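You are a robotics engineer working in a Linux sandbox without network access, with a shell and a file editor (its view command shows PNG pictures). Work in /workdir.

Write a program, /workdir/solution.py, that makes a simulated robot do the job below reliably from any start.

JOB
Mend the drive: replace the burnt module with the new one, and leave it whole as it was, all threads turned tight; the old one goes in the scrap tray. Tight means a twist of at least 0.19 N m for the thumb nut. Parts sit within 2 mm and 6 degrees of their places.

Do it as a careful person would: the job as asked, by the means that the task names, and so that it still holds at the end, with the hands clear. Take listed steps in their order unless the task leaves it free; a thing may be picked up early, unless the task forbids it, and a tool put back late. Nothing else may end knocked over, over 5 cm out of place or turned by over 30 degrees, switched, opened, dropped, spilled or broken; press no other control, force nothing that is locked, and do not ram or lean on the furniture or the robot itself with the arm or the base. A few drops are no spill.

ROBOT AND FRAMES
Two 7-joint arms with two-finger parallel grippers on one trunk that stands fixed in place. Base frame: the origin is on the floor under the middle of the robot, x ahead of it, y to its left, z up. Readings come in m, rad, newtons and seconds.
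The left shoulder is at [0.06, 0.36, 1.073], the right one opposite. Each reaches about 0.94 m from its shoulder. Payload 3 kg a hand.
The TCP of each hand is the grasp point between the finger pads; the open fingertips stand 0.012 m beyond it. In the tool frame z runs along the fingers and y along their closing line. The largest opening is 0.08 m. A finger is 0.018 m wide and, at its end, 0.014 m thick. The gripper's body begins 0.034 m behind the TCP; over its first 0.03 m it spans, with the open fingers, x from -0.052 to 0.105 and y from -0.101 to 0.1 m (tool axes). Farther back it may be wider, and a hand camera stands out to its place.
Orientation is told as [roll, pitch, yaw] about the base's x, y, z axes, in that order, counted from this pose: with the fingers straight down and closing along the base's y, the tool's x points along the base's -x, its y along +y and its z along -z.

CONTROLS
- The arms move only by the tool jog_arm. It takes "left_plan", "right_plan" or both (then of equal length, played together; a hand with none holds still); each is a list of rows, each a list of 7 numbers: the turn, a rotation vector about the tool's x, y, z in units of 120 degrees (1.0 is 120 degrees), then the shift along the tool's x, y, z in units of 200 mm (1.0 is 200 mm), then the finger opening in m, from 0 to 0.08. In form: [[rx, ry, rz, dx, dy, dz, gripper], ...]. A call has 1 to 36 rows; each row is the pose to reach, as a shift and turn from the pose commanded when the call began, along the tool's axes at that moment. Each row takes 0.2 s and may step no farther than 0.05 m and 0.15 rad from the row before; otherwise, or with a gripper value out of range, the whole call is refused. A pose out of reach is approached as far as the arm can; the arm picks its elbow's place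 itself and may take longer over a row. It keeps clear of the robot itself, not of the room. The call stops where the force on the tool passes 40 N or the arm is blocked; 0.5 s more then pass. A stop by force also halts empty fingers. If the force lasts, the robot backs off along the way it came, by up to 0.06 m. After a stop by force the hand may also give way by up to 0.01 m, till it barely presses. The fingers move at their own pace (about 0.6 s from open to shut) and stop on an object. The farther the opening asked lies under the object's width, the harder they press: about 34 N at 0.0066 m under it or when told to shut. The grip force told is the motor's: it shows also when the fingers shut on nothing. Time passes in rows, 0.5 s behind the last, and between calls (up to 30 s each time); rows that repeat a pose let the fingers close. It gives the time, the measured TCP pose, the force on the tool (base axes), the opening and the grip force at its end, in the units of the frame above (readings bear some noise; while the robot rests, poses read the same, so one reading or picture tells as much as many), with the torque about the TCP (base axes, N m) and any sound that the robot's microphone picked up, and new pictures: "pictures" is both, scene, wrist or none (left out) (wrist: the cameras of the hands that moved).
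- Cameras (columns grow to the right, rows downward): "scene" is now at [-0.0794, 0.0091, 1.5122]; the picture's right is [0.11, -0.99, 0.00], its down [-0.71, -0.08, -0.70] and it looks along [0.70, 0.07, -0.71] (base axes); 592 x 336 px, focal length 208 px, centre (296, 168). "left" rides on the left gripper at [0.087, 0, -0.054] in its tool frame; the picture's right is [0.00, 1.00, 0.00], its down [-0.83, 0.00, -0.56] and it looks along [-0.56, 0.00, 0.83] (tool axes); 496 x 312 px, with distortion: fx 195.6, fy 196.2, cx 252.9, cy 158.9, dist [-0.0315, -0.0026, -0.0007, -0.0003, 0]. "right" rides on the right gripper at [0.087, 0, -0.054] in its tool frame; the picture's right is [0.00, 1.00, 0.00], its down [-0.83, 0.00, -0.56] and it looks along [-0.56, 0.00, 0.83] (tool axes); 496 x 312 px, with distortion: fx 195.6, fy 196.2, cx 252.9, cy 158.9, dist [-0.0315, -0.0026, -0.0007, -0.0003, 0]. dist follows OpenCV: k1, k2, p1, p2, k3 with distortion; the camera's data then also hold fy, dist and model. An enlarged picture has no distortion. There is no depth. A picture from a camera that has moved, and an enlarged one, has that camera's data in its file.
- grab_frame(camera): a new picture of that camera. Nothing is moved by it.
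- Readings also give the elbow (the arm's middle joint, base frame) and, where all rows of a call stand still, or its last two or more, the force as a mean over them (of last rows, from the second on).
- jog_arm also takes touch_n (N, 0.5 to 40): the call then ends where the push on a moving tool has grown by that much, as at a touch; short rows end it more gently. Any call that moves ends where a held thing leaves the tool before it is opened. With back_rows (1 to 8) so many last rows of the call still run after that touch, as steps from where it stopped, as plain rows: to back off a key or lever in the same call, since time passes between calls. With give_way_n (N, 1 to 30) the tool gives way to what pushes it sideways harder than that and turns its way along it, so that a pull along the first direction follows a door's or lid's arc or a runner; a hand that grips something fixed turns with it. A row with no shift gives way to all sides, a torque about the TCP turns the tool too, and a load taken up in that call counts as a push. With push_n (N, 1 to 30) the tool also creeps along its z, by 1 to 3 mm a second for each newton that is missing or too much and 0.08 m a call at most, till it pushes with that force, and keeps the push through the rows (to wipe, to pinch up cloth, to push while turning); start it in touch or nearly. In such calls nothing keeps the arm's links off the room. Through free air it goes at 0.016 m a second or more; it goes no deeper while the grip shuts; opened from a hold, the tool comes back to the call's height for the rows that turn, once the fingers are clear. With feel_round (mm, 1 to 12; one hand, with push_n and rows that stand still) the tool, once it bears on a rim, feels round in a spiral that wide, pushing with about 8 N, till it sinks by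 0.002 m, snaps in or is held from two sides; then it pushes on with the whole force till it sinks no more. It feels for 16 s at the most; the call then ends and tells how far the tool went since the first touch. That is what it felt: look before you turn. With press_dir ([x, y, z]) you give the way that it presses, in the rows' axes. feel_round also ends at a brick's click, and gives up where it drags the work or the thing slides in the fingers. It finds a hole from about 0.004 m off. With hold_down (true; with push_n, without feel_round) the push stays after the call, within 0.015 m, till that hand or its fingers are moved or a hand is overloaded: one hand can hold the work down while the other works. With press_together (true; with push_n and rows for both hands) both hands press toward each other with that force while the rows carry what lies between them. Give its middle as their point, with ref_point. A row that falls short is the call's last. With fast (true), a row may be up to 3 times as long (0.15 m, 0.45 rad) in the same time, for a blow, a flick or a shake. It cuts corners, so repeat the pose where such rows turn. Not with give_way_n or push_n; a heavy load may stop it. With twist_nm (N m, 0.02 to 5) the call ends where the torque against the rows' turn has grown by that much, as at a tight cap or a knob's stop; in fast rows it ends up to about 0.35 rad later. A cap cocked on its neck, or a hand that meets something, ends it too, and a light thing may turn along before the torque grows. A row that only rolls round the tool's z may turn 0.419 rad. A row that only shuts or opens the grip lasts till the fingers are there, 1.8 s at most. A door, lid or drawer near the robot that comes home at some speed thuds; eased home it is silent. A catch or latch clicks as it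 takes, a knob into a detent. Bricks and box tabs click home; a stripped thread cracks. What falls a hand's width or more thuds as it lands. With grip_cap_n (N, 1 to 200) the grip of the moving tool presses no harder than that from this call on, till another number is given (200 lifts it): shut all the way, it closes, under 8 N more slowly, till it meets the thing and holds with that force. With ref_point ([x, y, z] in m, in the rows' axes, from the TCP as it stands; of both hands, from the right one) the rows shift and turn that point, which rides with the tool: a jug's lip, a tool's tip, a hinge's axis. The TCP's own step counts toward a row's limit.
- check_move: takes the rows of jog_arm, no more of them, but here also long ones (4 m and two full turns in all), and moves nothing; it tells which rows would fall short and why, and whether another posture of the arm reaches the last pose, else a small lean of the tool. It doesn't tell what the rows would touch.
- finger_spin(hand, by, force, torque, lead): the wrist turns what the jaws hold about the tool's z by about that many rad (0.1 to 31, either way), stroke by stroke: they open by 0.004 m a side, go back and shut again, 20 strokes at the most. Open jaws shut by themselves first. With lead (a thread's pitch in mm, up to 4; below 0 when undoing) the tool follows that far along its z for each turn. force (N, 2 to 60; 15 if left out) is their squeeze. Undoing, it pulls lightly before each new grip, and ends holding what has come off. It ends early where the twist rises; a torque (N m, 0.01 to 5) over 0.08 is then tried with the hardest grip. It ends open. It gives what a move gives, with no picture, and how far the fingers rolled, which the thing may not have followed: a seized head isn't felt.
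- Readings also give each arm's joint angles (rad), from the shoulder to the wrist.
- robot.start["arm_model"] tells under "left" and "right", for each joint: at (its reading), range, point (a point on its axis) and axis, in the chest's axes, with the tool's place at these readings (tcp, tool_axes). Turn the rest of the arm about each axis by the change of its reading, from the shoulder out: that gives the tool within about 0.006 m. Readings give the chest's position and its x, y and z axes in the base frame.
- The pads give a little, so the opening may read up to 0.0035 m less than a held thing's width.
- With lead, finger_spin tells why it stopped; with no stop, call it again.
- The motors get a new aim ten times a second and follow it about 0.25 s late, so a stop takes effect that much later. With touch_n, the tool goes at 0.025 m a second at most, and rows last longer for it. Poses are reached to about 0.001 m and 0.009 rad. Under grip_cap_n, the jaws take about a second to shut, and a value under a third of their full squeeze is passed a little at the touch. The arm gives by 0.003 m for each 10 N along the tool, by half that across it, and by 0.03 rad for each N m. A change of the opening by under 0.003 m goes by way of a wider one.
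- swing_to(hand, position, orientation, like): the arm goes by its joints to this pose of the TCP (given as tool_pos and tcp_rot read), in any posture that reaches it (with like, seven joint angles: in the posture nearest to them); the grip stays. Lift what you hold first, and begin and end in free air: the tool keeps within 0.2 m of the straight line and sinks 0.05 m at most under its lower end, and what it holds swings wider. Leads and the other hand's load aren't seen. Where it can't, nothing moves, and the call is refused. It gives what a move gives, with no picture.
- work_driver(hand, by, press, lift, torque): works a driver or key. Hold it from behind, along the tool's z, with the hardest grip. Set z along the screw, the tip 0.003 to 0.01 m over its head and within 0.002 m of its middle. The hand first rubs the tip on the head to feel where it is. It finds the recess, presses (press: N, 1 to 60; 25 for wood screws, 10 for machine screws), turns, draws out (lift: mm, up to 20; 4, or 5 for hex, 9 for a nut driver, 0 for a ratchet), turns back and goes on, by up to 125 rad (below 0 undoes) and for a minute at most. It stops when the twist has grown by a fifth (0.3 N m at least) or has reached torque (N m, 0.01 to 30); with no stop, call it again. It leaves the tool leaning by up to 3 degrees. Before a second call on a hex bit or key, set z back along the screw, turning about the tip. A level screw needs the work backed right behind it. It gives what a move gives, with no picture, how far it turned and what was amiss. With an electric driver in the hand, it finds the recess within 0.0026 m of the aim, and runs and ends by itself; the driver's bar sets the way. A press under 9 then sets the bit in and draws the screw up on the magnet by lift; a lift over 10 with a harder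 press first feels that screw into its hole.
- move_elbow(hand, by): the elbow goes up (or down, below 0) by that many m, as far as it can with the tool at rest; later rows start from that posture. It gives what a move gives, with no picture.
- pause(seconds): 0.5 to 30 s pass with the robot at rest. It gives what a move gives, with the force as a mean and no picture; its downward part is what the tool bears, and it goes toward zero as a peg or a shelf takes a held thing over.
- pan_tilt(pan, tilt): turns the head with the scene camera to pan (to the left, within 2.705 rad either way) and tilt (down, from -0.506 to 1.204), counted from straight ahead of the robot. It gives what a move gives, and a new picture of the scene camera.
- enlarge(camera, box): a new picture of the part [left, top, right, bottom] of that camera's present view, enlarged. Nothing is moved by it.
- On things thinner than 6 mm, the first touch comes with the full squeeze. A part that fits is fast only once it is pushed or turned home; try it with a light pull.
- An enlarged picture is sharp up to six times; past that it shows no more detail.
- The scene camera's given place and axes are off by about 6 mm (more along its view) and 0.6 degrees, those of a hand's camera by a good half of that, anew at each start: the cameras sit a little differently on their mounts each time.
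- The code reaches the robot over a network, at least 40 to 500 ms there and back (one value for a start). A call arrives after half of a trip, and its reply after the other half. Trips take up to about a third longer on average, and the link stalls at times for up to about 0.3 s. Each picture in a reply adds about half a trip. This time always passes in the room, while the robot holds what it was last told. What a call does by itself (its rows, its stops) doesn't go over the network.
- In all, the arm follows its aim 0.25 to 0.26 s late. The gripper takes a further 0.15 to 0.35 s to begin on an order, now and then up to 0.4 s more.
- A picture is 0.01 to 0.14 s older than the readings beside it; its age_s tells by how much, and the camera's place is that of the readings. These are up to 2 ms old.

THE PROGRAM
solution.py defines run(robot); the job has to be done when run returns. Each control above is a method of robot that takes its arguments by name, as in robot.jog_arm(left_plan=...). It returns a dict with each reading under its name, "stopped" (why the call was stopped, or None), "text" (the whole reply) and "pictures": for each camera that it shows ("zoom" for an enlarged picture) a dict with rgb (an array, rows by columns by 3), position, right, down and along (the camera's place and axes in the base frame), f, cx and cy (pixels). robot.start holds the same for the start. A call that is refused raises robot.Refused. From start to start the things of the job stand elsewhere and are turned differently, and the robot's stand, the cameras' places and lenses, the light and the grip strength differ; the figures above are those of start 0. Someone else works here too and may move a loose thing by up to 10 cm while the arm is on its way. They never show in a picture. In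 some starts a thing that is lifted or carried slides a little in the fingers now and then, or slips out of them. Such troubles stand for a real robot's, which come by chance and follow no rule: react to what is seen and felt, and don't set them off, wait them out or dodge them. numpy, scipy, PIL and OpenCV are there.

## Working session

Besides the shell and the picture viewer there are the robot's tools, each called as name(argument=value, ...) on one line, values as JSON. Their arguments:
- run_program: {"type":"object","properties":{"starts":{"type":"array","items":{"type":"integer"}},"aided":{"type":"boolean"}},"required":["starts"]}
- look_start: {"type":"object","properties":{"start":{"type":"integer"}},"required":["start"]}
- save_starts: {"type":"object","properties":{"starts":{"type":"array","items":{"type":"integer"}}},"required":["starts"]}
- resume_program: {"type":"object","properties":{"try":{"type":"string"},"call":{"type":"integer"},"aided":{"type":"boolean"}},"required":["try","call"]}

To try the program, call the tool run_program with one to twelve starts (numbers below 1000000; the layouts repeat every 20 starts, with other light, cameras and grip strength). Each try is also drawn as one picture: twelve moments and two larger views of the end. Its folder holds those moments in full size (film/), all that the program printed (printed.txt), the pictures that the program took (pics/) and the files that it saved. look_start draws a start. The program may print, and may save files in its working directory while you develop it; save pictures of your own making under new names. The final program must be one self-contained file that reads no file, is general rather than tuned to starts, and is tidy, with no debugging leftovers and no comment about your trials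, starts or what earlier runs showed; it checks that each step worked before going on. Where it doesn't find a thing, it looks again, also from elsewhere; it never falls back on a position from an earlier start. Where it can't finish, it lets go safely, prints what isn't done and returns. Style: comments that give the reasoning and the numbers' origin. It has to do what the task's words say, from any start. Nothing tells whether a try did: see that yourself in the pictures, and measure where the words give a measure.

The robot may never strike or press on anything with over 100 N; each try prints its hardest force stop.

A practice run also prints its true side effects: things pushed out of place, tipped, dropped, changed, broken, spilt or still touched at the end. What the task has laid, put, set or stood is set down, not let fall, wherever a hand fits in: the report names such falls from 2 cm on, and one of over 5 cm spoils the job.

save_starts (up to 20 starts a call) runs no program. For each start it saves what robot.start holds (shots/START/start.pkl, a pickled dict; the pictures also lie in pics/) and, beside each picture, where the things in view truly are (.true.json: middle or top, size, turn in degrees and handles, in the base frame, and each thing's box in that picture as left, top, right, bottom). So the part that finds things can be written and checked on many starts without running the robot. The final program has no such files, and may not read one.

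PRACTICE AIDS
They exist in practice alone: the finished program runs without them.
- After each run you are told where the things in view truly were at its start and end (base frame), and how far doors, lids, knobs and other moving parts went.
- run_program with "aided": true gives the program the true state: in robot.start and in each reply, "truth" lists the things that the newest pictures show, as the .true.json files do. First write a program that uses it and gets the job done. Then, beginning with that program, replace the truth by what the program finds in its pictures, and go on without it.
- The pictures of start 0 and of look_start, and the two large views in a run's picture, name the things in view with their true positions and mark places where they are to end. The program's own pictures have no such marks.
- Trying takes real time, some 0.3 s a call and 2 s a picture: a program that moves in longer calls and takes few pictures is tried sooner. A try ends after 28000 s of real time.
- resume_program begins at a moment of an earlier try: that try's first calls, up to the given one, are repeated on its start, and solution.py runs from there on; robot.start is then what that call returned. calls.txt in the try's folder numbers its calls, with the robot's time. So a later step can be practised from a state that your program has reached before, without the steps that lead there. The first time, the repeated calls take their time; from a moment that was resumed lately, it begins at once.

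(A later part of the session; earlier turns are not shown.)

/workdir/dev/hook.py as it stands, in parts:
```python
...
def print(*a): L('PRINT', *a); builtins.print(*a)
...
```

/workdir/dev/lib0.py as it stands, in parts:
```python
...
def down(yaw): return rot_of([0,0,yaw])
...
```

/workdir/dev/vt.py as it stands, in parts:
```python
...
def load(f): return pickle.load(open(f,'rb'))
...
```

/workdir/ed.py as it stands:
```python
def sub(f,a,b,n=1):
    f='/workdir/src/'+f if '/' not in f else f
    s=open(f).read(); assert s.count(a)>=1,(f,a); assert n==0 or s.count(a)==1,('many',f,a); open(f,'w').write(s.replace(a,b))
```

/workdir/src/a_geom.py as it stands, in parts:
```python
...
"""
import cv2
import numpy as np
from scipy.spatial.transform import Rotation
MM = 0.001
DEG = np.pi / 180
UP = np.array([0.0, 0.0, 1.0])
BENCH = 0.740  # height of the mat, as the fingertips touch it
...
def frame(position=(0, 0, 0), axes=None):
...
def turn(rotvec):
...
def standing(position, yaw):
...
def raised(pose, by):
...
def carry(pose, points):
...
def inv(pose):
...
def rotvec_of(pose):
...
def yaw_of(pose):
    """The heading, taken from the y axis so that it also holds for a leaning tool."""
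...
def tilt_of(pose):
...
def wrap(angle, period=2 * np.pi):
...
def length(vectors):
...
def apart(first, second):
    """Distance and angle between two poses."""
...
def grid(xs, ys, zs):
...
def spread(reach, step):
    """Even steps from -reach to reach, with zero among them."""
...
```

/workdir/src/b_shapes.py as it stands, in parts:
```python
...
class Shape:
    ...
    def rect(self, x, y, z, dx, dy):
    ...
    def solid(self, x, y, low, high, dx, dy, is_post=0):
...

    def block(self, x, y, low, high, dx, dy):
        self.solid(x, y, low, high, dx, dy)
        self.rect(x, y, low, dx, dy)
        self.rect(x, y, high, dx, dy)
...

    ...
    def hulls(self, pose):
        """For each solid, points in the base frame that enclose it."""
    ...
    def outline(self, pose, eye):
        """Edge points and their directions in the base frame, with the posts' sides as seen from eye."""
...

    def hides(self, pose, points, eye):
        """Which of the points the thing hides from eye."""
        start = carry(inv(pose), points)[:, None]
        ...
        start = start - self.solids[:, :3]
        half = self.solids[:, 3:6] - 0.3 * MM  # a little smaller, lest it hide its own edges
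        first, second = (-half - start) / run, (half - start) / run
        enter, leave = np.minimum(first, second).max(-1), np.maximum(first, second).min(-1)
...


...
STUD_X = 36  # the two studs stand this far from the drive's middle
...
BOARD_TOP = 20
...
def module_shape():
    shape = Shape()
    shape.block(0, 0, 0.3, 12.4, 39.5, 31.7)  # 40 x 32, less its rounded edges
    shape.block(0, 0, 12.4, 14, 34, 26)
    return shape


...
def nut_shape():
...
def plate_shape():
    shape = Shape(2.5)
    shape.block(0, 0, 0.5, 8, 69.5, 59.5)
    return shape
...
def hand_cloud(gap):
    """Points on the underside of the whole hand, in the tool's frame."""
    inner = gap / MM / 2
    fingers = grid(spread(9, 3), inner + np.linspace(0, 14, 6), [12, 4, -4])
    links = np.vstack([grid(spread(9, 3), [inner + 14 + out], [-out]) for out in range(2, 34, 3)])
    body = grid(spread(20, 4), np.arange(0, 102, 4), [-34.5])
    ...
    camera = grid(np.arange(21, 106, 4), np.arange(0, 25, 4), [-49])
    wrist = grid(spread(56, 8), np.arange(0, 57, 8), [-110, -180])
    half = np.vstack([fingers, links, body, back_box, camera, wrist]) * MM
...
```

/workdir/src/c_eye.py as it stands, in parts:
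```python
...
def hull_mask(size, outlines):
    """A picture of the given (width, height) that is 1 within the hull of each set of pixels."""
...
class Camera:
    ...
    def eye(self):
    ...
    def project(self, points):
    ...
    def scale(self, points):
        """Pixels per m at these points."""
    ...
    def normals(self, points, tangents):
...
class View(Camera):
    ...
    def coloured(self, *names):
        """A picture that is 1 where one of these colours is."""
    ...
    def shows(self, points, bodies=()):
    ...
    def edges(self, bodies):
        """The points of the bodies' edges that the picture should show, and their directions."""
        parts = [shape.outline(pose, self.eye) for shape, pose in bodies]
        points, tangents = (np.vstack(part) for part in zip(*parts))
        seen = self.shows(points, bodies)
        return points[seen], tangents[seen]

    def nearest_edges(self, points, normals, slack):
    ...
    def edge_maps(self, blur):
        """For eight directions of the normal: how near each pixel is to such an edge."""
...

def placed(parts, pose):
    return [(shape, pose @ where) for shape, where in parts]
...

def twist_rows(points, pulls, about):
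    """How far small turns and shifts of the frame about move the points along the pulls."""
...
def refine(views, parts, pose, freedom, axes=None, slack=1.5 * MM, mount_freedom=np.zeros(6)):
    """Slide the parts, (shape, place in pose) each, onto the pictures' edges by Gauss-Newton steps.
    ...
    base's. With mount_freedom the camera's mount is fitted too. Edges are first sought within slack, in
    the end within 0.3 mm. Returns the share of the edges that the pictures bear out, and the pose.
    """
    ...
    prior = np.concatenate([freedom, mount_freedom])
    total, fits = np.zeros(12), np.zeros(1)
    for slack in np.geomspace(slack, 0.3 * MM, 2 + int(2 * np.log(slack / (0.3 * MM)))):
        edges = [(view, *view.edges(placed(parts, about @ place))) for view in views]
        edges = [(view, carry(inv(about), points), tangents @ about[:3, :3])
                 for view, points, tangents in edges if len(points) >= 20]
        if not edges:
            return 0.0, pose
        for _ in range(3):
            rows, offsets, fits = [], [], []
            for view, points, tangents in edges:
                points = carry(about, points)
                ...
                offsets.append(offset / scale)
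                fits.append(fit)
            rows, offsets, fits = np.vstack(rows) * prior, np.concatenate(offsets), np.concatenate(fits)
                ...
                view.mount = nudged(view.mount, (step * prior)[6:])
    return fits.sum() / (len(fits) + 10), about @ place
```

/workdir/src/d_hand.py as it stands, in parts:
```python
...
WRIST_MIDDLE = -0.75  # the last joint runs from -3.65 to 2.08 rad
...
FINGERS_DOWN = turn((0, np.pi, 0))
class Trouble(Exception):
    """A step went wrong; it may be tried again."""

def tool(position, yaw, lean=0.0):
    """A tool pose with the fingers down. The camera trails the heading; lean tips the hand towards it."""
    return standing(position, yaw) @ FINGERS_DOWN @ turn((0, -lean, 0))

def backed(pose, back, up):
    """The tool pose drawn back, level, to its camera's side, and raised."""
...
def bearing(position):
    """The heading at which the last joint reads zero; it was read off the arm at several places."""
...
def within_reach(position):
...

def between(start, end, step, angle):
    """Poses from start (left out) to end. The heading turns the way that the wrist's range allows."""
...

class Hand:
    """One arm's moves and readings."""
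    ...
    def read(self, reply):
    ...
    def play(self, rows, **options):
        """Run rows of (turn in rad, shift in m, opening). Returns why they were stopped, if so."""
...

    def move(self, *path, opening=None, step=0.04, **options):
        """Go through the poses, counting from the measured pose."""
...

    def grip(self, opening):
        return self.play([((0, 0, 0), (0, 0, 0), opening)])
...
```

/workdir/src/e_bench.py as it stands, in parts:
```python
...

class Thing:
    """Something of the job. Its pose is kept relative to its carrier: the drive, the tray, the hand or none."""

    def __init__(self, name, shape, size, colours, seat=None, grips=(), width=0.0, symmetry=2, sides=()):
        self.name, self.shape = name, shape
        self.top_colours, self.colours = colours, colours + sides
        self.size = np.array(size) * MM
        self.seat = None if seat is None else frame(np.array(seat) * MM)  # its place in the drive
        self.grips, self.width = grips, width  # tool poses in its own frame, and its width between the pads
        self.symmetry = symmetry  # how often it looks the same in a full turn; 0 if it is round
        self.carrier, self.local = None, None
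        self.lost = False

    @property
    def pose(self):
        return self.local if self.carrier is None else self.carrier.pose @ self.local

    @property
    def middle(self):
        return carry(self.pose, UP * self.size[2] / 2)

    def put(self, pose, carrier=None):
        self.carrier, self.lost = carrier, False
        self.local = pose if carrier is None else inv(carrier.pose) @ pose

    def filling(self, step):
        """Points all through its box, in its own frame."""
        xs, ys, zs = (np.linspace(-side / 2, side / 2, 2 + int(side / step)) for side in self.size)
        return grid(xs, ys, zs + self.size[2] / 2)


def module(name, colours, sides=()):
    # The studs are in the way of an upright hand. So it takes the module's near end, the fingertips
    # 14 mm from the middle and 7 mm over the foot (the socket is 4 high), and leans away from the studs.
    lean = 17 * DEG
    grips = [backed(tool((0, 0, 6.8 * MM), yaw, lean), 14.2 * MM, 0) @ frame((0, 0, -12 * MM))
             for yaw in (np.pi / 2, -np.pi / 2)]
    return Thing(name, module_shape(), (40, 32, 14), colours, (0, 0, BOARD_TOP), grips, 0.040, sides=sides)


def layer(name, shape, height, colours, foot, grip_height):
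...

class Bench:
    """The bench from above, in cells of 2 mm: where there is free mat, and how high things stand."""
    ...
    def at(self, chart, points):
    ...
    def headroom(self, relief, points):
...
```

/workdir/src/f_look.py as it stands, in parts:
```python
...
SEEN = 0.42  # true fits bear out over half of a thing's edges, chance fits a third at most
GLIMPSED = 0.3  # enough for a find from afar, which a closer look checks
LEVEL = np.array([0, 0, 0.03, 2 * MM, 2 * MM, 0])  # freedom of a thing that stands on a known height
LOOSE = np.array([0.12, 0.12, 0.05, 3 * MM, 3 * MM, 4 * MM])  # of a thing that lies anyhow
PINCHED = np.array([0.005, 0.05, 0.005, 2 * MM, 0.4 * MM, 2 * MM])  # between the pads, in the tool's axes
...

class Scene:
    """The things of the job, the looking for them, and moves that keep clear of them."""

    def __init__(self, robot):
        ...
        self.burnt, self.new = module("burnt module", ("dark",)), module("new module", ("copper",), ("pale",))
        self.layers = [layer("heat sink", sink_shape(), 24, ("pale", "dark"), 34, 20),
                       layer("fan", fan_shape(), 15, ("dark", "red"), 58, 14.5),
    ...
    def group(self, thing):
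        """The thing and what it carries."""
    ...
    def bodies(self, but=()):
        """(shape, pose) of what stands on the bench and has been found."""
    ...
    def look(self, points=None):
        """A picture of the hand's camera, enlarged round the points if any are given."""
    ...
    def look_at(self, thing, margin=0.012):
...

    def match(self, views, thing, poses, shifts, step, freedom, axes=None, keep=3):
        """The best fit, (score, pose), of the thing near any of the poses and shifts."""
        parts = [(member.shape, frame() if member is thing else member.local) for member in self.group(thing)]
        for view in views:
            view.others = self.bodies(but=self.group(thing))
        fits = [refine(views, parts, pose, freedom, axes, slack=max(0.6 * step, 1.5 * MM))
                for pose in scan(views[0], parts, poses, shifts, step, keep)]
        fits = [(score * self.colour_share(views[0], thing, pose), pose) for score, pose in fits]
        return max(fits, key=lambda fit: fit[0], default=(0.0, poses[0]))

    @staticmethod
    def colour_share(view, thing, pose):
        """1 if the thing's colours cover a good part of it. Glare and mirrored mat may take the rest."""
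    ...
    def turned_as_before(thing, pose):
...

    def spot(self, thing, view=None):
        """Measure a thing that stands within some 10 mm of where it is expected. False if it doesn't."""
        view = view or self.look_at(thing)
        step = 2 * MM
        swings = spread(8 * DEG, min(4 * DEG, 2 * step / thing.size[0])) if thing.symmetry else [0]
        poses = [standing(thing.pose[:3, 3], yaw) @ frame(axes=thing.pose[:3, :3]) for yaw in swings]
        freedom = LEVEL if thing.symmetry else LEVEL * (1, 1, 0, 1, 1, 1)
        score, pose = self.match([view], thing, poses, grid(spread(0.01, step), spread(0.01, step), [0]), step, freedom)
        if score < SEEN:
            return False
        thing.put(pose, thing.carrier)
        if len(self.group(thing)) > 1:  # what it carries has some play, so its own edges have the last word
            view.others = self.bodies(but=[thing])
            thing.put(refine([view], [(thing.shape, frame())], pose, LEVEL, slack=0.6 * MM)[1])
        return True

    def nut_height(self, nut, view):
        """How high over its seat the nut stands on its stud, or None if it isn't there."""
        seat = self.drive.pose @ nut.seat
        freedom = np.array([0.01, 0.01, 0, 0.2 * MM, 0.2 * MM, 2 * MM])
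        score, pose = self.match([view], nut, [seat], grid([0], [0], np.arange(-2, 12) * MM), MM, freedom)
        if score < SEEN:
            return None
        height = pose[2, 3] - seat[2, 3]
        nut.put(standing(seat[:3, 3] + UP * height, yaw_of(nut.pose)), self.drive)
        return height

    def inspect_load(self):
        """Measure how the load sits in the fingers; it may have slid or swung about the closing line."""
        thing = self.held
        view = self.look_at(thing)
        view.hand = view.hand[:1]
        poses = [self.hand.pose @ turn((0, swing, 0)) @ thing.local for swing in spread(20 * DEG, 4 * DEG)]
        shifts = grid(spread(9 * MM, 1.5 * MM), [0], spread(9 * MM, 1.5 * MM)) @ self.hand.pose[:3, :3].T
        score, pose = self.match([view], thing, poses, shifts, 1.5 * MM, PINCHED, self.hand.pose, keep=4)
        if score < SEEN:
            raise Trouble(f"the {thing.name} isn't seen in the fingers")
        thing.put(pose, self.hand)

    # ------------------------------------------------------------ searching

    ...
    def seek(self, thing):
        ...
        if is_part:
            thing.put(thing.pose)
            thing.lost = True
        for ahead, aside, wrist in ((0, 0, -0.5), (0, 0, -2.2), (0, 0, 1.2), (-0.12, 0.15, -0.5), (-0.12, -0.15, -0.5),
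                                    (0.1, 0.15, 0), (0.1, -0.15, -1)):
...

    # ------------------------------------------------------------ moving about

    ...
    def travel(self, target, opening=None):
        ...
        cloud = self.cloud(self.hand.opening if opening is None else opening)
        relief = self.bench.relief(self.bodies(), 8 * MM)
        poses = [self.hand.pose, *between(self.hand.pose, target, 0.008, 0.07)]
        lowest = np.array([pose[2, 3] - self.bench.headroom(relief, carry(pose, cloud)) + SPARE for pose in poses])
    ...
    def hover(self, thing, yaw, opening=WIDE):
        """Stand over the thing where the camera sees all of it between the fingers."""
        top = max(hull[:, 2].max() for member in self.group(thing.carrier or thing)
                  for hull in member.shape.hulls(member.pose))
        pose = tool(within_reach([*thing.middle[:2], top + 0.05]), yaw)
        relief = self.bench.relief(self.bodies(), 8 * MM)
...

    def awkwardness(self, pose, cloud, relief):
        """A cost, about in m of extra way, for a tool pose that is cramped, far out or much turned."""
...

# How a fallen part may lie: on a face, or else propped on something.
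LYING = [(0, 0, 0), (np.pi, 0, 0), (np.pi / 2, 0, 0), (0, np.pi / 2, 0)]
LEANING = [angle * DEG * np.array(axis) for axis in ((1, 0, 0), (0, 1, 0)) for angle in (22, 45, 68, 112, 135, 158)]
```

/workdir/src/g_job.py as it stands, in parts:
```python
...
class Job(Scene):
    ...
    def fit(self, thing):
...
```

```bash
cd /workdir; mkdir -p old/c4; cp src/*.py dev/hook.py old/c4/
cat > /tmp/e1.py <<'EOF'
from ed import sub
# ---------------- geometry / shapes
sub('a_geom.py','import cv2\n','from collections import namedtuple\n\nimport cv2\n')
sub('b_shapes.py','''    def hides(self, pose, points, eye):
        """Which of the points the thing hides from eye."""''','''    def lowest(self, pose):
        return min(hull[:, 2].min() for hull in self.hulls(pose))

    def highest(self, pose):
        return max(hull[:, 2].max() for hull in self.hulls(pose))

    def hides(self, pose, points, eye, margin=-0.3 * MM):
        """Which of the points the thing hides from eye. It is taken a little smaller, lest it hide its own edges."""''')
sub('b_shapes.py','''        half = self.solids[:, 3:6] - 0.3 * MM  # a little smaller, lest it hide its own edges
''','''        half = self.solids[:, 3:6] + margin
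''')
sub('b_shapes.py','''    def block(self, x, y, low, high, dx, dy):
        self.solid(x, y, low, high, dx, dy)
        self.rect(x, y, low, dx, dy)''','''    def block(self, x, y, low, high, dx, dy, rounding=0.0):
        self.solid(x, y, low, high, dx, dy)
        self.rect(x, y, low + rounding, dx, dy)''')
sub('b_shapes.py','shape.block(0, 0, 0.3, 12.4, 39.5, 31.7)','shape.block(0, 0, 0, 12.4, 39.5, 31.7, 0.3)')
sub('b_shapes.py','shape.block(0, 0, 0.5, 8, 69.5, 59.5)','shape.block(0, 0, 0, 8, 69.5, 59.5, 0.5)')
sub('b_shapes.py','''    fingers = grid(spread(9, 3), inner + np.linspace(0, 14, 6), [12, 4, -4])
''','''    fingers = grid(spread(9, 3), inner + np.linspace(0, 14, 6), [12, 4, -4, -12])
''')
sub('b_shapes.py','[-110, -180])','[-110, -180, -250])')

# ---------------- eye
sub('c_eye.py','''        """The points of the bodies' edges that the picture should show, and their directions."""
        parts = [shape.outline(pose, self.eye) for shape, pose in bodies]
        points, tangents = (np.vstack(part) for part in zip(*parts))
        seen = self.shows(points, bodies)
        return points[seen], tangents[seen]
''','''        """The points of the bodies' edges that the picture should show, their directions and their weights.

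        Points that fall together in the picture share one weight, or a face seen edge-on would count most.
        """
        parts = [shape.outline(pose, self.eye) for shape, pose in bodies]
        points, tangents = (np.vstack(part) for part in zip(*parts))
        seen = self.shows(points, bodies)
        cells = self.project(points[seen]) // max(1.5, 1.5 * MM * self.scale(points.mean(0)))
        _, cell, crowd = np.unique(cells @ (1, 10000), return_inverse=True, return_counts=True)
        return points[seen], tangents[seen], 1 / crowd[cell]
''')
s=open('src/c_eye.py').read()
a=s.index('def placed(parts'); b=s.index('def twist_rows')
s=s[:a]+'''Fit = namedtuple("Fit", "share count pose")  # the share of so many edge points that the pictures bear out
NO_FIT = Fit(0.0, 1e9, np.eye(4))


def evidence(fit):
    """How far a fit stands out from chance, which bears out a fifth of any edges."""
    return (fit.share - 0.2) * np.sqrt(fit.count)


def placed(parts, pose):
    return [(shape, pose @ where) for shape, where in parts]


def scan(views, parts, poses, shifts, step, keep):
    """Try each pose at each shift, step apart. Returns the best few poses that differ from each other."""
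    charts = [view.edge_maps(max(1.0, 0.6 * step * view.scale(poses[0][:3, 3]))) for view in views]
    tries = []
    for pose in poses:
        scores, count = np.zeros(len(shifts)), 0.0
        for view, maps in zip(views, charts):
            points, tangents, weights = view.edges(placed(parts, pose))
            if len(points) >= 20:
                some = np.linspace(0, len(points) - 1, min(len(points), 60 + 100 // len(views))).astype(int)
                nx, ny = view.normals(points[some], tangents[some]).T
                way = np.round(np.arctan2(ny, nx) * 8 / np.pi).astype(int) % 8
                pixels = np.clip(view.project(points[some] + shifts[:, None]) + 1.5, 0, view.size + 1).astype(int)
                scores += np.average(maps[way, pixels[..., 1], pixels[..., 0]], 1, weights[some]) * weights.sum()
                count += weights.sum()
        if count:
            tries += [((scores[k] - 0.1 * count) / np.sqrt(count), pose, shifts[k]) for k in np.argsort(-scores)[:8]]
    best = []
    for _, pose, shift in sorted(tries, key=lambda entry: -entry[0]):
        if all(np.any(np.array(apart(frame(shift) @ pose, other)) > (1.5 * step, 12 * DEG)) for other in best):
            best.append(frame(shift) @ pose)
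            if len(best) == keep:
                break
    return best


'''+s[b:]
open('src/c_eye.py','w').write(s)
sub('c_eye.py','''the end within 0.3 mm. Returns the share of the edges that the pictures bear out, and the pose.''','''the end within 0.3 mm.''')
sub('c_eye.py','''    total, fits = np.zeros(12), np.zeros(1)
''','''    total = np.zeros(12)
''')
sub('c_eye.py','''        edges = [(view, carry(inv(about), points), tangents @ about[:3, :3])
                 for view, points, tangents in edges if len(points) >= 20]
        if not edges:
            return 0.0, pose''','''        edges = [(view, carry(inv(about), points), tangents @ about[:3, :3], weights)
                 for view, points, tangents, weights in edges if len(points) >= 20]
        if not edges:
            return NO_FIT''')
sub('c_eye.py','for view, points, tangents in edges:','for view, points, tangents, weights in edges:')
sub('c_eye.py','fits.append(fit)','fits.append(fit * weights)')
sub('c_eye.py','''    return fits.sum() / (len(fits) + 10), about @ place''','''    count = sum(weights.sum() for *_, weights in edges)
    return Fit(fits.sum() / (count + 10), count, about @ place)''')

# ---------------- hand
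s=open('src/d_hand.py').read()
a=s.index('def between('); b=s.index('class Hand:')
s=s[:a]+s[b:]
a=s.index('    def move(self'); b=s.index('    def grip(self')
s=s[:a]+'''    def way(self, path, step, angle):
        """Poses from the present one (left out) through those of the path, at most step and angle apart."""
        poses, wrist = [], self.wrist - WRIST_MIDDLE
        for start, end in zip((self.pose, *path), path):
            swing = wrap(yaw_of(end) - yaw_of(start))
            wrist += swing + bearing(start[:3, 3]) - bearing(end[:3, 3])
            if abs(swing) > 0.5:  # the long way round, if the last joint's range asks for it
                swing, wrist = swing + wrap(wrist) - wrist, wrap(wrist)
            first, last = (turn(-UP * yaw_of(pose)) @ frame(axes=pose[:3, :3]) for pose in (start, end))
            tip, shift = rotvec_of(inv(first) @ last), end[:3, 3] - start[:3, 3]
            count = int(np.ceil(max(length(shift) / step, np.hypot(swing, length(tip)) / angle, 1)))
            poses += [standing(start[:3, 3] + share * shift, yaw_of(start) + share * swing) @ first @ turn(share * tip)
                      for share in np.arange(1, count + 1) / count]
        return poses

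    def move(self, *path, opening=None, step=0.04, **options):
        """Go through the poses, counting from the measured pose. Returns why it was stopped, if so."""
        opening = self.opening if opening is None else opening
        poses = self.way(path, step, 0.12)
        while poses:
            rows = []
            while poses and len(rows) < 36 and (not rows or length(rows[-1][0]) < 2.8):
                aim = poses.pop(0)
                ahead = inv(self.pose) @ aim
                rows.append((rotvec_of(ahead), ahead[:3, 3], opening))
            stopped = self.play(rows, **options)
            distance, angle = apart(self.pose, aim)
            if stopped or distance > 0.009 or angle > 0.1:
                return stopped or "the pose is out of reach"
            poses = poses and self.way(poses[:1], step, 0.12) + poses[1:]
        return None

'''+s[b:]
open('src/d_hand.py','w').write(s)
EOF
python /tmp/e1.py; grep -n "between\|\.edges(" src/*.py dev/hook.py dev/vt.py; ls runs/016_start3 | head -30; python - <<'EOF'
import pickle,numpy as np
s=pickle.load(open('/workdir/shots/0/start.pkl','rb'))
for j in s['arm_model']['left']['joints'] if 'joints' in s['arm_model']['left'] else s['arm_model']['left']: print(j)
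EOF
```

```text
src/a_geom.py:73:    """Distance and angle between two poses."""
src/c_eye.py:124:        between = (after - before) / (2 * (2 * here - before - after) + 1e-12)
src/c_eye.py:125:        offset = steps[2:-2] + np.clip(between, -0.5, 0.5)
src/c_eye.py:163:            points, tangents, weights = view.edges(placed(parts, pose))
src/c_eye.py:203:        edges = [(view, *view.edges(placed(parts, about @ place))) for view in views]
src/e_bench.py:11:        self.grips, self.width = grips, width  # tool poses in its own frame, and its width between the pads
src/f_look.py:7:PINCHED = np.array([0.005, 0.05, 0.005, 2 * MM, 0.4 * MM, 2 * MM])  # between the pads, in the tool's axes
src/f_look.py:291:        poses = [self.hand.pose, *between(self.hand.pose, target, 0.008, 0.07)]
src/f_look.py:304:        """Stand over the thing where the camera sees all of it between the fingers."""
dev/hook.py:33:    P, T = view.edges(bodies)
dev/vt.py:9:    P,T=view.edges(bodies)
burnt_held.pkl
burnt_held.png
calls.txt
fan_before.pkl
fan_before.png
fan_held.pkl
fan_held.png
fan_over.pkl
fan_over.png
fan_table.pkl
fan_table.png
film
film.png
guard_before.pkl
guard_before.png
guard_held.pkl
guard_held.png
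guard_over.pkl
guard_over.png
guard_table.pkl
guard_table.png
log.txt
new_held.pkl
new_held.png
new_over.pkl
new_over.png
new_table.pkl
new_table.png
nut_before.pkl
nut_before.png
at
range
point
axis
slides
tcp
tool_axes
```

```bash
cd /workdir; cat > /tmp/e2.py <<'EOF'
from ed import sub
sub('d_hand.py','''def tool(position, yaw, lean=0.0):
    """A tool pose with the fingers down. The camera trails the heading; lean tips the hand towards it."""
    return standing(position, yaw) @ FINGERS_DOWN @ turn((0, -lean, 0))''','''def tool(position, yaw, lean=0.0, slope=0.0):
    """A tool pose with the fingers down. The camera trails the heading; lean tips the hand towards it.

    slope is that of the closing line.
    """
    return standing(position, yaw) @ turn((slope, 0, 0)) @ FINGERS_DOWN @ turn((0, -lean, 0))''')

s=open('src/e_bench.py').read()
a=s.index('class Thing:'); b=s.index('class Bench:')
s=s[:a]+'''class Thing:
    """Something of the job. Its pose is kept relative to its carrier: the drive, the tray, the hand or none."""

    def __init__(self, name, shape, size, colours, symmetry=2):
        self.name, self.shape, self.size = name, shape, np.array(size) * MM
        self.colours = self.top_colours = colours
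        self.symmetry = symmetry  # how often it looks the same in a full turn; 0 if it is round
        self.carrier, self.local, self.lost = None, None, False

    @property
    def pose(self):
        return self.local if self.carrier is None else self.carrier.pose @ self.local

    @property
    def middle(self):
        return carry(self.pose, UP * self.size[2] / 2)

    def put(self, pose, carrier=None):
        self.carrier, self.lost = carrier, False
        self.local = pose if carrier is None else inv(carrier.pose) @ pose

    def lose(self):
        self.put(self.pose)
        self.lost = True

    def filling(self, step):
        """Points all through its box, in its own frame."""
        xs, ys, zs = (np.linspace(-side / 2, side / 2, 2 + int(side / step)) for side in self.size)
        return grid(xs, ys, zs + self.size[2] / 2)

    def laid(self, tip):
        """Its pose when tipped by that rotation vector, with its middle over the origin, resting on z = 0."""
        tipped = turn(tip) @ frame(-UP * self.size[2] / 2)
        return raised(tipped, -self.shape.lowest(tipped))


class Part(Thing):
    """A thing that the hand takes. seat is its place in the drive, grips are tool poses in its own frame.

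    The pads hold it by its core: length and width, and lower and upper end, in mm.
    """

    def __init__(self, name, shape, size, colours, seat, grips, core, symmetry=2):
        super().__init__(name, shape, size, colours, symmetry)
        self.seat, self.grips, self.core = seat, grips, np.array(core) * MM
        self.width = self.core[0]

    def loose_grips(self):
        """Grips for it however it lies: (tool pose in its frame, width between the pads, area held in m2)."""
        pad = grid(spread(8 * MM, 2 * MM), [0], np.arange(-5, 12, 2) * MM)
        dx, dy, low, high = self.core
        for quarter in np.arange(0, 4, 1 if self.symmetry else 0.25):
            face, width = ((dy, dx) if quarter % 2 else (dx, dy)) if self.symmetry else (dx / 2, dx)
            middle = standing(UP * (low + high) / 2, quarter * np.pi / 2)
            half, slope = np.array([face, high - low]) / 2, np.arcsin((self.pose @ middle)[2, 1])
            if abs(slope) > 20 * DEG:
                continue
            for bite in grid(spread(half[0], 4 * MM), [0], spread(half[1], max(2 * MM, half[1] / 4))):
                for lean in np.array([-55, -50, -40, -25, -10, 0, 10, 20, 30, 35]) * DEG:
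                    grip = inv(self.pose) @ tool(carry(self.pose @ middle, bite), yaw_of(self.pose @ middle), lean, slope)
                    grip = grip @ frame((0, 0, -8 * MM))
                    area = np.all(np.abs(carry(inv(middle) @ grip, pad)[:, ::2]) < half, 1).sum() * (2 * MM) ** 2
                    if area > 50 * MM ** 2:
                        yield grip, width, area

    def rest(self, grip):
        """How it is best set down from a grip: (cost, its pose as it touches z = 0, its pose once it has settled).

        The hand leans by some 80 degrees in all before it meets the bench, and a part tips the last 10 by
        itself. So it gets a quarter turn nearer to upright each time. Each quarter that is left costs 1.
        """
        line = grip[:3, 1] * (1, 1, 0) / length(grip[:2, 1])
        hand, options = carry(grip, hand_cloud(self.width)), []
        for quarters in (0, 1, -1, 2):
            settled = self.laid(line * quarters * np.pi / 2)
            for short in (0, -5, 5, -10, 10):
                touching = self.laid(line * (quarters * 90 + short) * DEG)
                scrape = max(0, 1.5 * MM - carry(touching, hand)[:, 2].min())
                wobbles = self.shape.highest(settled) > 0.06
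                left = 0 if quarters == 2 and self.seat is None else abs(quarters)
                options.append((left + abs(short) / 50 + 2000 * scrape + 3 * wobbles, touching, settled))
                if options[-1][0] == 0:
                    return options[-1]
        return min(options, key=lambda option: option[0])


def module(name, colours, sides=()):
    # The studs are in the way of an upright hand. So it takes the module's near end, the fingertips
    # 14 mm from the middle and 7 mm over the foot (the socket is 4 high), and leans away from the studs.
    grips = [backed(tool((0, 0, 6.8 * MM), yaw, 17 * DEG), 14.2 * MM, 0) @ frame((0, 0, -12 * MM))
             for yaw in (np.pi / 2, -np.pi / 2)]
    part = Part(name, module_shape(), (40, 32, 14), colours, frame(UP * BOARD_TOP * MM), grips, (40, 32, 0, 12.4))
    part.colours = colours + sides
    return part


def layer(name, shape, height, colours, foot, grip_height):
    grips = [tool((0, 0, grip_height * MM), yaw) for yaw in (0, np.pi)]
    return Part(name, shape, (88, 50, height), colours, frame(UP * foot * MM), grips, (50, 50, 0, height))


def thumb_nut(name, side):
    # The fingertips stay 4 mm over the foot, clear of the guard. The rim grips as eight flats; on a tight
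    # nut a corner points along the drive.
    grips = [tool((0, 0, 16 * MM), flat * np.pi / 4) for flat in range(8)]
    seat = standing(np.array([STUD_X * side, 0, 83]) * MM, np.pi / 8)
    return Part(name, nut_shape(), (26, 26, 15), ("pale",), seat, grips, (24.5, 24.5, 5.4, 15), symmetry=0)


'''+s[b:]
s=s.replace("left = 0 if quarters == 2 and self.seat is None else abs(quarters)","left = 0 if quarters == 2 and self.is_scrap else abs(quarters)")
s=s.replace("        self.width = self.core[0]\n","        self.width, self.is_scrap = self.core[0], False  # scrap may lie upside down\n")
open('src/e_bench.py','w').write(s)

# ---------------- look
sub('f_look.py','''        self.layers = [layer(''','''        self.burnt.is_scrap = True
        self.layers = [layer(''')
s=open('src/f_look.py').read()
a=s.index('    def match(self'); b=s.index('    @staticmethod\n    def colour_share')
s=s[:a]+'''    def match(self, views, thing, poses, shifts, step, freedom, axes=None, keep=3):
        """The best fit of the thing near any of the poses and shifts."""
        parts = [(member.shape, frame() if member is thing else member.local) for member in self.group(thing)]
        for view in views:
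            view.others = self.bodies(but=self.group(thing))
        fits = [refine(views, parts, pose, freedom, axes, slack=max(0.6 * step, 1.5 * MM))
                for pose in poses[:1] * (len(views) == 1) + scan(views, parts, poses, shifts, step, keep)]
        fits = [fit._replace(share=fit.share * max(self.colour_share(view, thing, fit.pose) for view in views))
                for fit in fits]
        return max(fits, key=evidence, default=NO_FIT)

'''+s[b:]
a=s.index('    def spot(self'); b=s.index('    # ------------------------------------------------------------ moving about')
s=s[:a]+'''    def spot(self, thing, view=None):
        """Measure a thing that stands within some 10 mm of where it is expected. False if it doesn't."""
        view = view or self.look_at(thing)
        step = 2 * MM
        swings = spread(8 * DEG, min(4 * DEG, 2 * step / thing.size[0])) if thing.symmetry else [0]
        poses = [standing(thing.pose[:3, 3], yaw) @ frame(axes=thing.pose[:3, :3]) for yaw in sorted(swings, key=abs)]
        freedom = LEVEL * (1, 1, 0, 1, 1, 1) if not thing.symmetry and tilt_of(thing.pose) < DEG else LEVEL
        fit = self.match([view], thing, poses, grid(spread(0.01, step), spread(0.01, step), [0]), step, freedom)
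        if fit.share < SEEN:
            return False
        thing.put(fit.pose, thing.carrier)
        if len(self.group(thing)) > 1:  # what it carries has some play, so its own edges have the last word
            view.others = self.bodies(but=[thing])
            own = refine([view], [(thing.shape, frame())], fit.pose, LEVEL, slack=0.6 * MM)
            thing.put(own.pose if own.share else fit.pose)
        return True

    def nut_height(self, nut, view):
        """How high over its seat the nut stands on its stud, or None if it isn't there."""
        seat = self.drive.pose @ nut.seat
        freedom = np.array([0.01, 0.01, 0, 0.2 * MM, 0.2 * MM, 2 * MM])
        fit = self.match([view], nut, [seat], grid([0], [0], np.arange(-2, 12) * MM), MM, freedom)
        if fit.share < SEEN:
            return None
        height = fit.pose[2, 3] - seat[2, 3]
        nut.put(standing(seat[:3, 3] + UP * height, yaw_of(nut.pose)), self.drive)
        return height

    def inspect_load(self):
        """Measure how the load sits in the fingers; it may have slid or swung about the closing line."""
        thing = self.held
        view = self.look_at(thing)
        view.hand = view.hand[:1]
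        for swing, slide in ((20 * DEG, 9 * MM), (60 * DEG, 15 * MM)):
            poses = [self.hand.pose @ turn((0, part, 0)) @ thing.local for part in sorted(spread(swing, 4 * DEG), key=abs)]
            shifts = grid(spread(slide, 1.5 * MM), [0], spread(slide, 1.5 * MM)) @ self.hand.pose[:3, :3].T
            fit = self.match([view], thing, poses, shifts, 1.5 * MM, PINCHED, self.hand.pose, keep=4)
            if fit.share >= SEEN:
                thing.put(fit.pose, self.hand)
                return True
        return False

    # ------------------------------------------------------------ searching

    def likely_places(self, view, thing, colours):
        """Where patches of the thing's colours and size lie, as points on whatever is under them."""
        others = [part for part in self.parts if part not in self.group(thing) and not part.lost
                  and (part.carrier or part).local is not None]
        hidden = [(part.shape, part.pose) for part in others] + view.hand
        hidden = hull_mask(view.size, [view.project(hull) for shape, pose in hidden for hull in shape.hulls(pose)])
        half = thing.size[2] / 2
        chart = self.bench.chart(view, view.coloured(*colours) * (1 - hidden), half)
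        chart *= self.bench.top & (self.bench.strangers == 0)
        side = thing.size[1] / self.bench.CELL
        patch = cv2.GaussianBlur(chart, (0, 0), side / 3) - cv2.GaussianBlur(chart, (0, 0), side)
        rows, columns = np.nonzero((patch == cv2.dilate(patch, np.ones((int(side) | 1,) * 2))) & (patch > 0.06))
        relief = self.bench.relief(self.bodies(but=self.group(thing)) if thing in self.parts else [], 0)
        places = []
        for k in np.argsort(-patch[rows, columns])[:5]:
            low = self.bench.places[rows[k], columns[k]] + UP * half
            ray = low + np.outer(np.linspace(0.1, 0, 101) / (view.eye[2] - low[2]), view.eye - low)
            floor = self.bench.at(relief, ray)
            sunk = ray[:, 2] - half - floor
            hit = np.argmax((sunk < 1e-5) & (sunk > -2 * MM))  # a ray that runs into a wall goes on behind it
            places.append(np.array([*ray[hit, :2], floor[hit]]))
        return places

    @staticmethod
    def attitudes(thing, tips, step):
        """The thing on the origin, tipped in each of these ways and at all headings."""
        poses = []
        for tipped in map(thing.laid, tips):
            sweep = 2 * np.pi / (thing.symmetry or 360) if abs(tipped[2, 2]) > 0.99 else 2 * np.pi
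            poses += [turn(UP * yaw) @ tipped for yaw in np.arange(0, sweep, min(15 * DEG, 2.5 * step / thing.size[0]))]
        return poses

    def search(self, view, thing, tips=LYING[:1]):
        """Fits of the thing at the likely places of the picture."""
        reach = 0.006 + thing.size[0] / 8
        step = reach / 6
        shifts, poses = grid(spread(reach, step), spread(reach, step), [0]), self.attitudes(thing, tips, step)
        return [self.match([view], thing, [frame(place) @ pose for pose in poses], shifts, step, LEVEL, keep=2 + len(tips))
                for place in self.likely_places(view, thing, thing.top_colours if len(tips) == 1 else thing.colours)]

    def notice(self, thing, view):
        """Update a large thing's place from a wide picture, if that shows it."""
        if not self.spot(thing, view):
            fit = max(self.search(view, thing), key=evidence, default=NO_FIT)
            if fit.share >= SEEN:
                thing.put(self.turned_as_before(thing, fit.pose))

    def seek(self, thing):
        """Find a thing that was moved or has fallen: from above its last place, then from round about."""
        last, is_part, checked = thing.pose, thing in self.parts, []
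        if is_part:
            thing.lose()
        for ahead, aside, wrist in ((0, 0, -0.5), (0, 0, -2.6), (0, 0, 1.4), (-0.12, 0.15, -0.5), (-0.12, -0.15, -0.5),
                                    (0.1, 0.15, 0), (0.1, -0.15, -1)):
            heading = standing(last[:3, 3], bearing(last[:3, 3]) + wrist)
            self.travel(tool(within_reach([*carry(heading, (ahead - 0.03, aside, 0))[:2], BENCH + 0.2]), yaw_of(heading)))
            view = self.look()
            if is_part:  # these may have been moved as well, and the part may lie on one of them
                for support in (self.drive, self.tray, self.plate):
                    if support.local is not None and view.shows(support.middle[None]).any():
                        self.notice(support, view)
            fits = self.search(view, thing, LYING if is_part else LYING[:1])
            if is_part and not ahead:  # most often it has dropped straight down, perhaps along the studs
                near = self.look(last[:3, 3] + grid([-0.06, 0.06], [-0.06, 0.06], [BENCH - last[2, 3], 0]))
                drops = grid(spread(9 * MM, 3 * MM), spread(9 * MM, 3 * MM), np.arange(BENCH - last[2, 3], 3 * MM, 3 * MM))
                fits += [self.match([near], thing, [last], drops, 3 * MM, LOOSE), *self.search(near, thing, LYING)]
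            fits = [fit for fit in fits if fit.share >= GLIMPSED]
            for fit in sorted(fits, key=lambda fit: -evidence(fit) / (0.2 + apart(fit.pose, last)[0]))[:3]:
                middle = carry(fit.pose, UP * thing.size[2] / 2)
                if all(length(middle - other) > 0.012 for other in checked):
                    checked.append(middle)
                    if self.confirm(thing, fit.pose):
                        return
        raise Trouble(f"the {thing.name} isn't found")

    def confirm(self, thing, pose):
        """Check a find from close by. For a part, pictures from three sides settle how it lies."""
        before = thing.pose
        thing.put(self.turned_as_before(thing, pose))
        if thing not in self.parts:
            self.hover(thing, yaw_of(self.hand.pose))
            if self.spot(thing):
                return True
            thing.put(before)
            return False
        views = []
        for wrist in np.array([-2.1, 0, 2.1]) * (1 if self.hand.wrist < WRIST_MIDDLE else -1):
            self.hover(thing, bearing(thing.middle) + WRIST_MIDDLE + wrist)
            views.append(self.look_at(thing, 0.02))
        poses = [frame(thing.middle - carry(pose, UP * thing.size[2] / 2)) @ pose
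                 for pose in self.attitudes(thing, LYING + LEANING, 4 * MM)]
        shifts = grid(spread(0.012, 4 * MM), spread(0.012, 4 * MM), spread(0.008, 4 * MM))
        fit = self.match(views, thing, [thing.pose, *poses], shifts, 4 * MM, LOOSE, keep=12)
        if fit.share < SEEN or thing.shape.lowest(fit.pose) < BENCH - 3 * MM:
            thing.put(before)
            thing.lose()
            return False
        thing.put(self.turned_as_before(thing, fit.pose))
        return True

'''+s[b:]
a=s.index('\n\n# How a fallen part')
s=s[:a]+'\n\n'
s=s.replace('''

class Scene:''','''
# How a fallen part may lie, as rotation vectors: on a face, or else propped on something.
LYING = [(0, 0, 0), (np.pi, 0, 0), (np.pi / 2, 0, 0), (0, np.pi / 2, 0)]
LEANING = [angle * DEG * axis for axis in np.eye(3)[:2] for angle in (18, 36, 54, 72, 108, 126, 144, 162)]


class Scene:''')
s=s.replace('''            thing.put(thing.pose)
            thing.lost = True
            raise''','''            thing.lose()
            raise''')
s=s.replace('''        relief = self.bench.relief(self.bodies(), 8 * MM)
        poses = [self.hand.pose, *between(self.hand.pose, target, 0.008, 0.07)]''','''        relief = np.maximum(self.bench.relief(self.bodies(), 8 * MM), BENCH + 0.014)  # the tray may have been moved
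        poses = [self.hand.pose, *self.hand.way([target], 0.008, 0.07)]''')
s=s.replace('''        top = max(hull[:, 2].max() for member in self.group(thing.carrier or thing)
                  for hull in member.shape.hulls(member.pose))
''','''        top = max(member.shape.highest(member.pose) for member in self.group(thing.carrier or thing))
''')
s=s.replace('''    def awkwardness(''','''    def is_free(self, pose, opening):
        """Whether the open hand can come straight down to the pose, with a mm to spare."""
        points, sky = carry(pose, hand_cloud(opening)), pose[:3, 3] + 10 * UP
        return (self.bench.headroom(BENCH + self.bench.strangers, points) > 1.5 * MM
                and not any(shape.hides(place, points, sky, MM).any() for shape, place in self.bodies()))

    def awkwardness(''')
open('src/f_look.py','w').write(s)
EOF
python /tmp/e2.py; python - <<'EOF'
import pickle,numpy as np
s=pickle.load(open('/workdir/shots/0/start.pkl','rb'))
m=s['arm_model']['left']
for k in m: print(k, np.round(m[k],3).tolist() if k!='slides' else m[k])
EOF
```

```text
at [0.152, -0.085, 0.079, 2.266, 0.008, 0.96, 0.226]
range [[-2.862, 2.862], [-1.728, 1.728], [-2.862, 2.862], [0.105, 3.037], [-2.862, 2.862], [-0.576, 3.124], [-3.648, 2.077]]
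point [[0.06, 0.36, 0.0], [0.06, 0.36, 0.0], [0.034, 0.364, 0.315], [0.114, 0.345, 0.322], [0.466, 0.263, 0.169], [0.466, 0.263, 0.169], [0.552, 0.244, 0.062]]
axis [[0.0, 0.0, -1.0], [0.152, 0.988, 0.0], [0.084, -0.013, -0.996], [0.229, 0.973, 0.007], [-0.798, 0.184, 0.574], [0.224, 0.974, -0.0], [0.0, 0.0, 1.0]]
slides [False, False, False, False, False, False, False]
tcp [0.552, 0.244, -0.038]
tool_axes [[-1.0, 0.0, 0.0], [0.0, 1.0, -0.0], [-0.0, -0.0, -1.0]]
```

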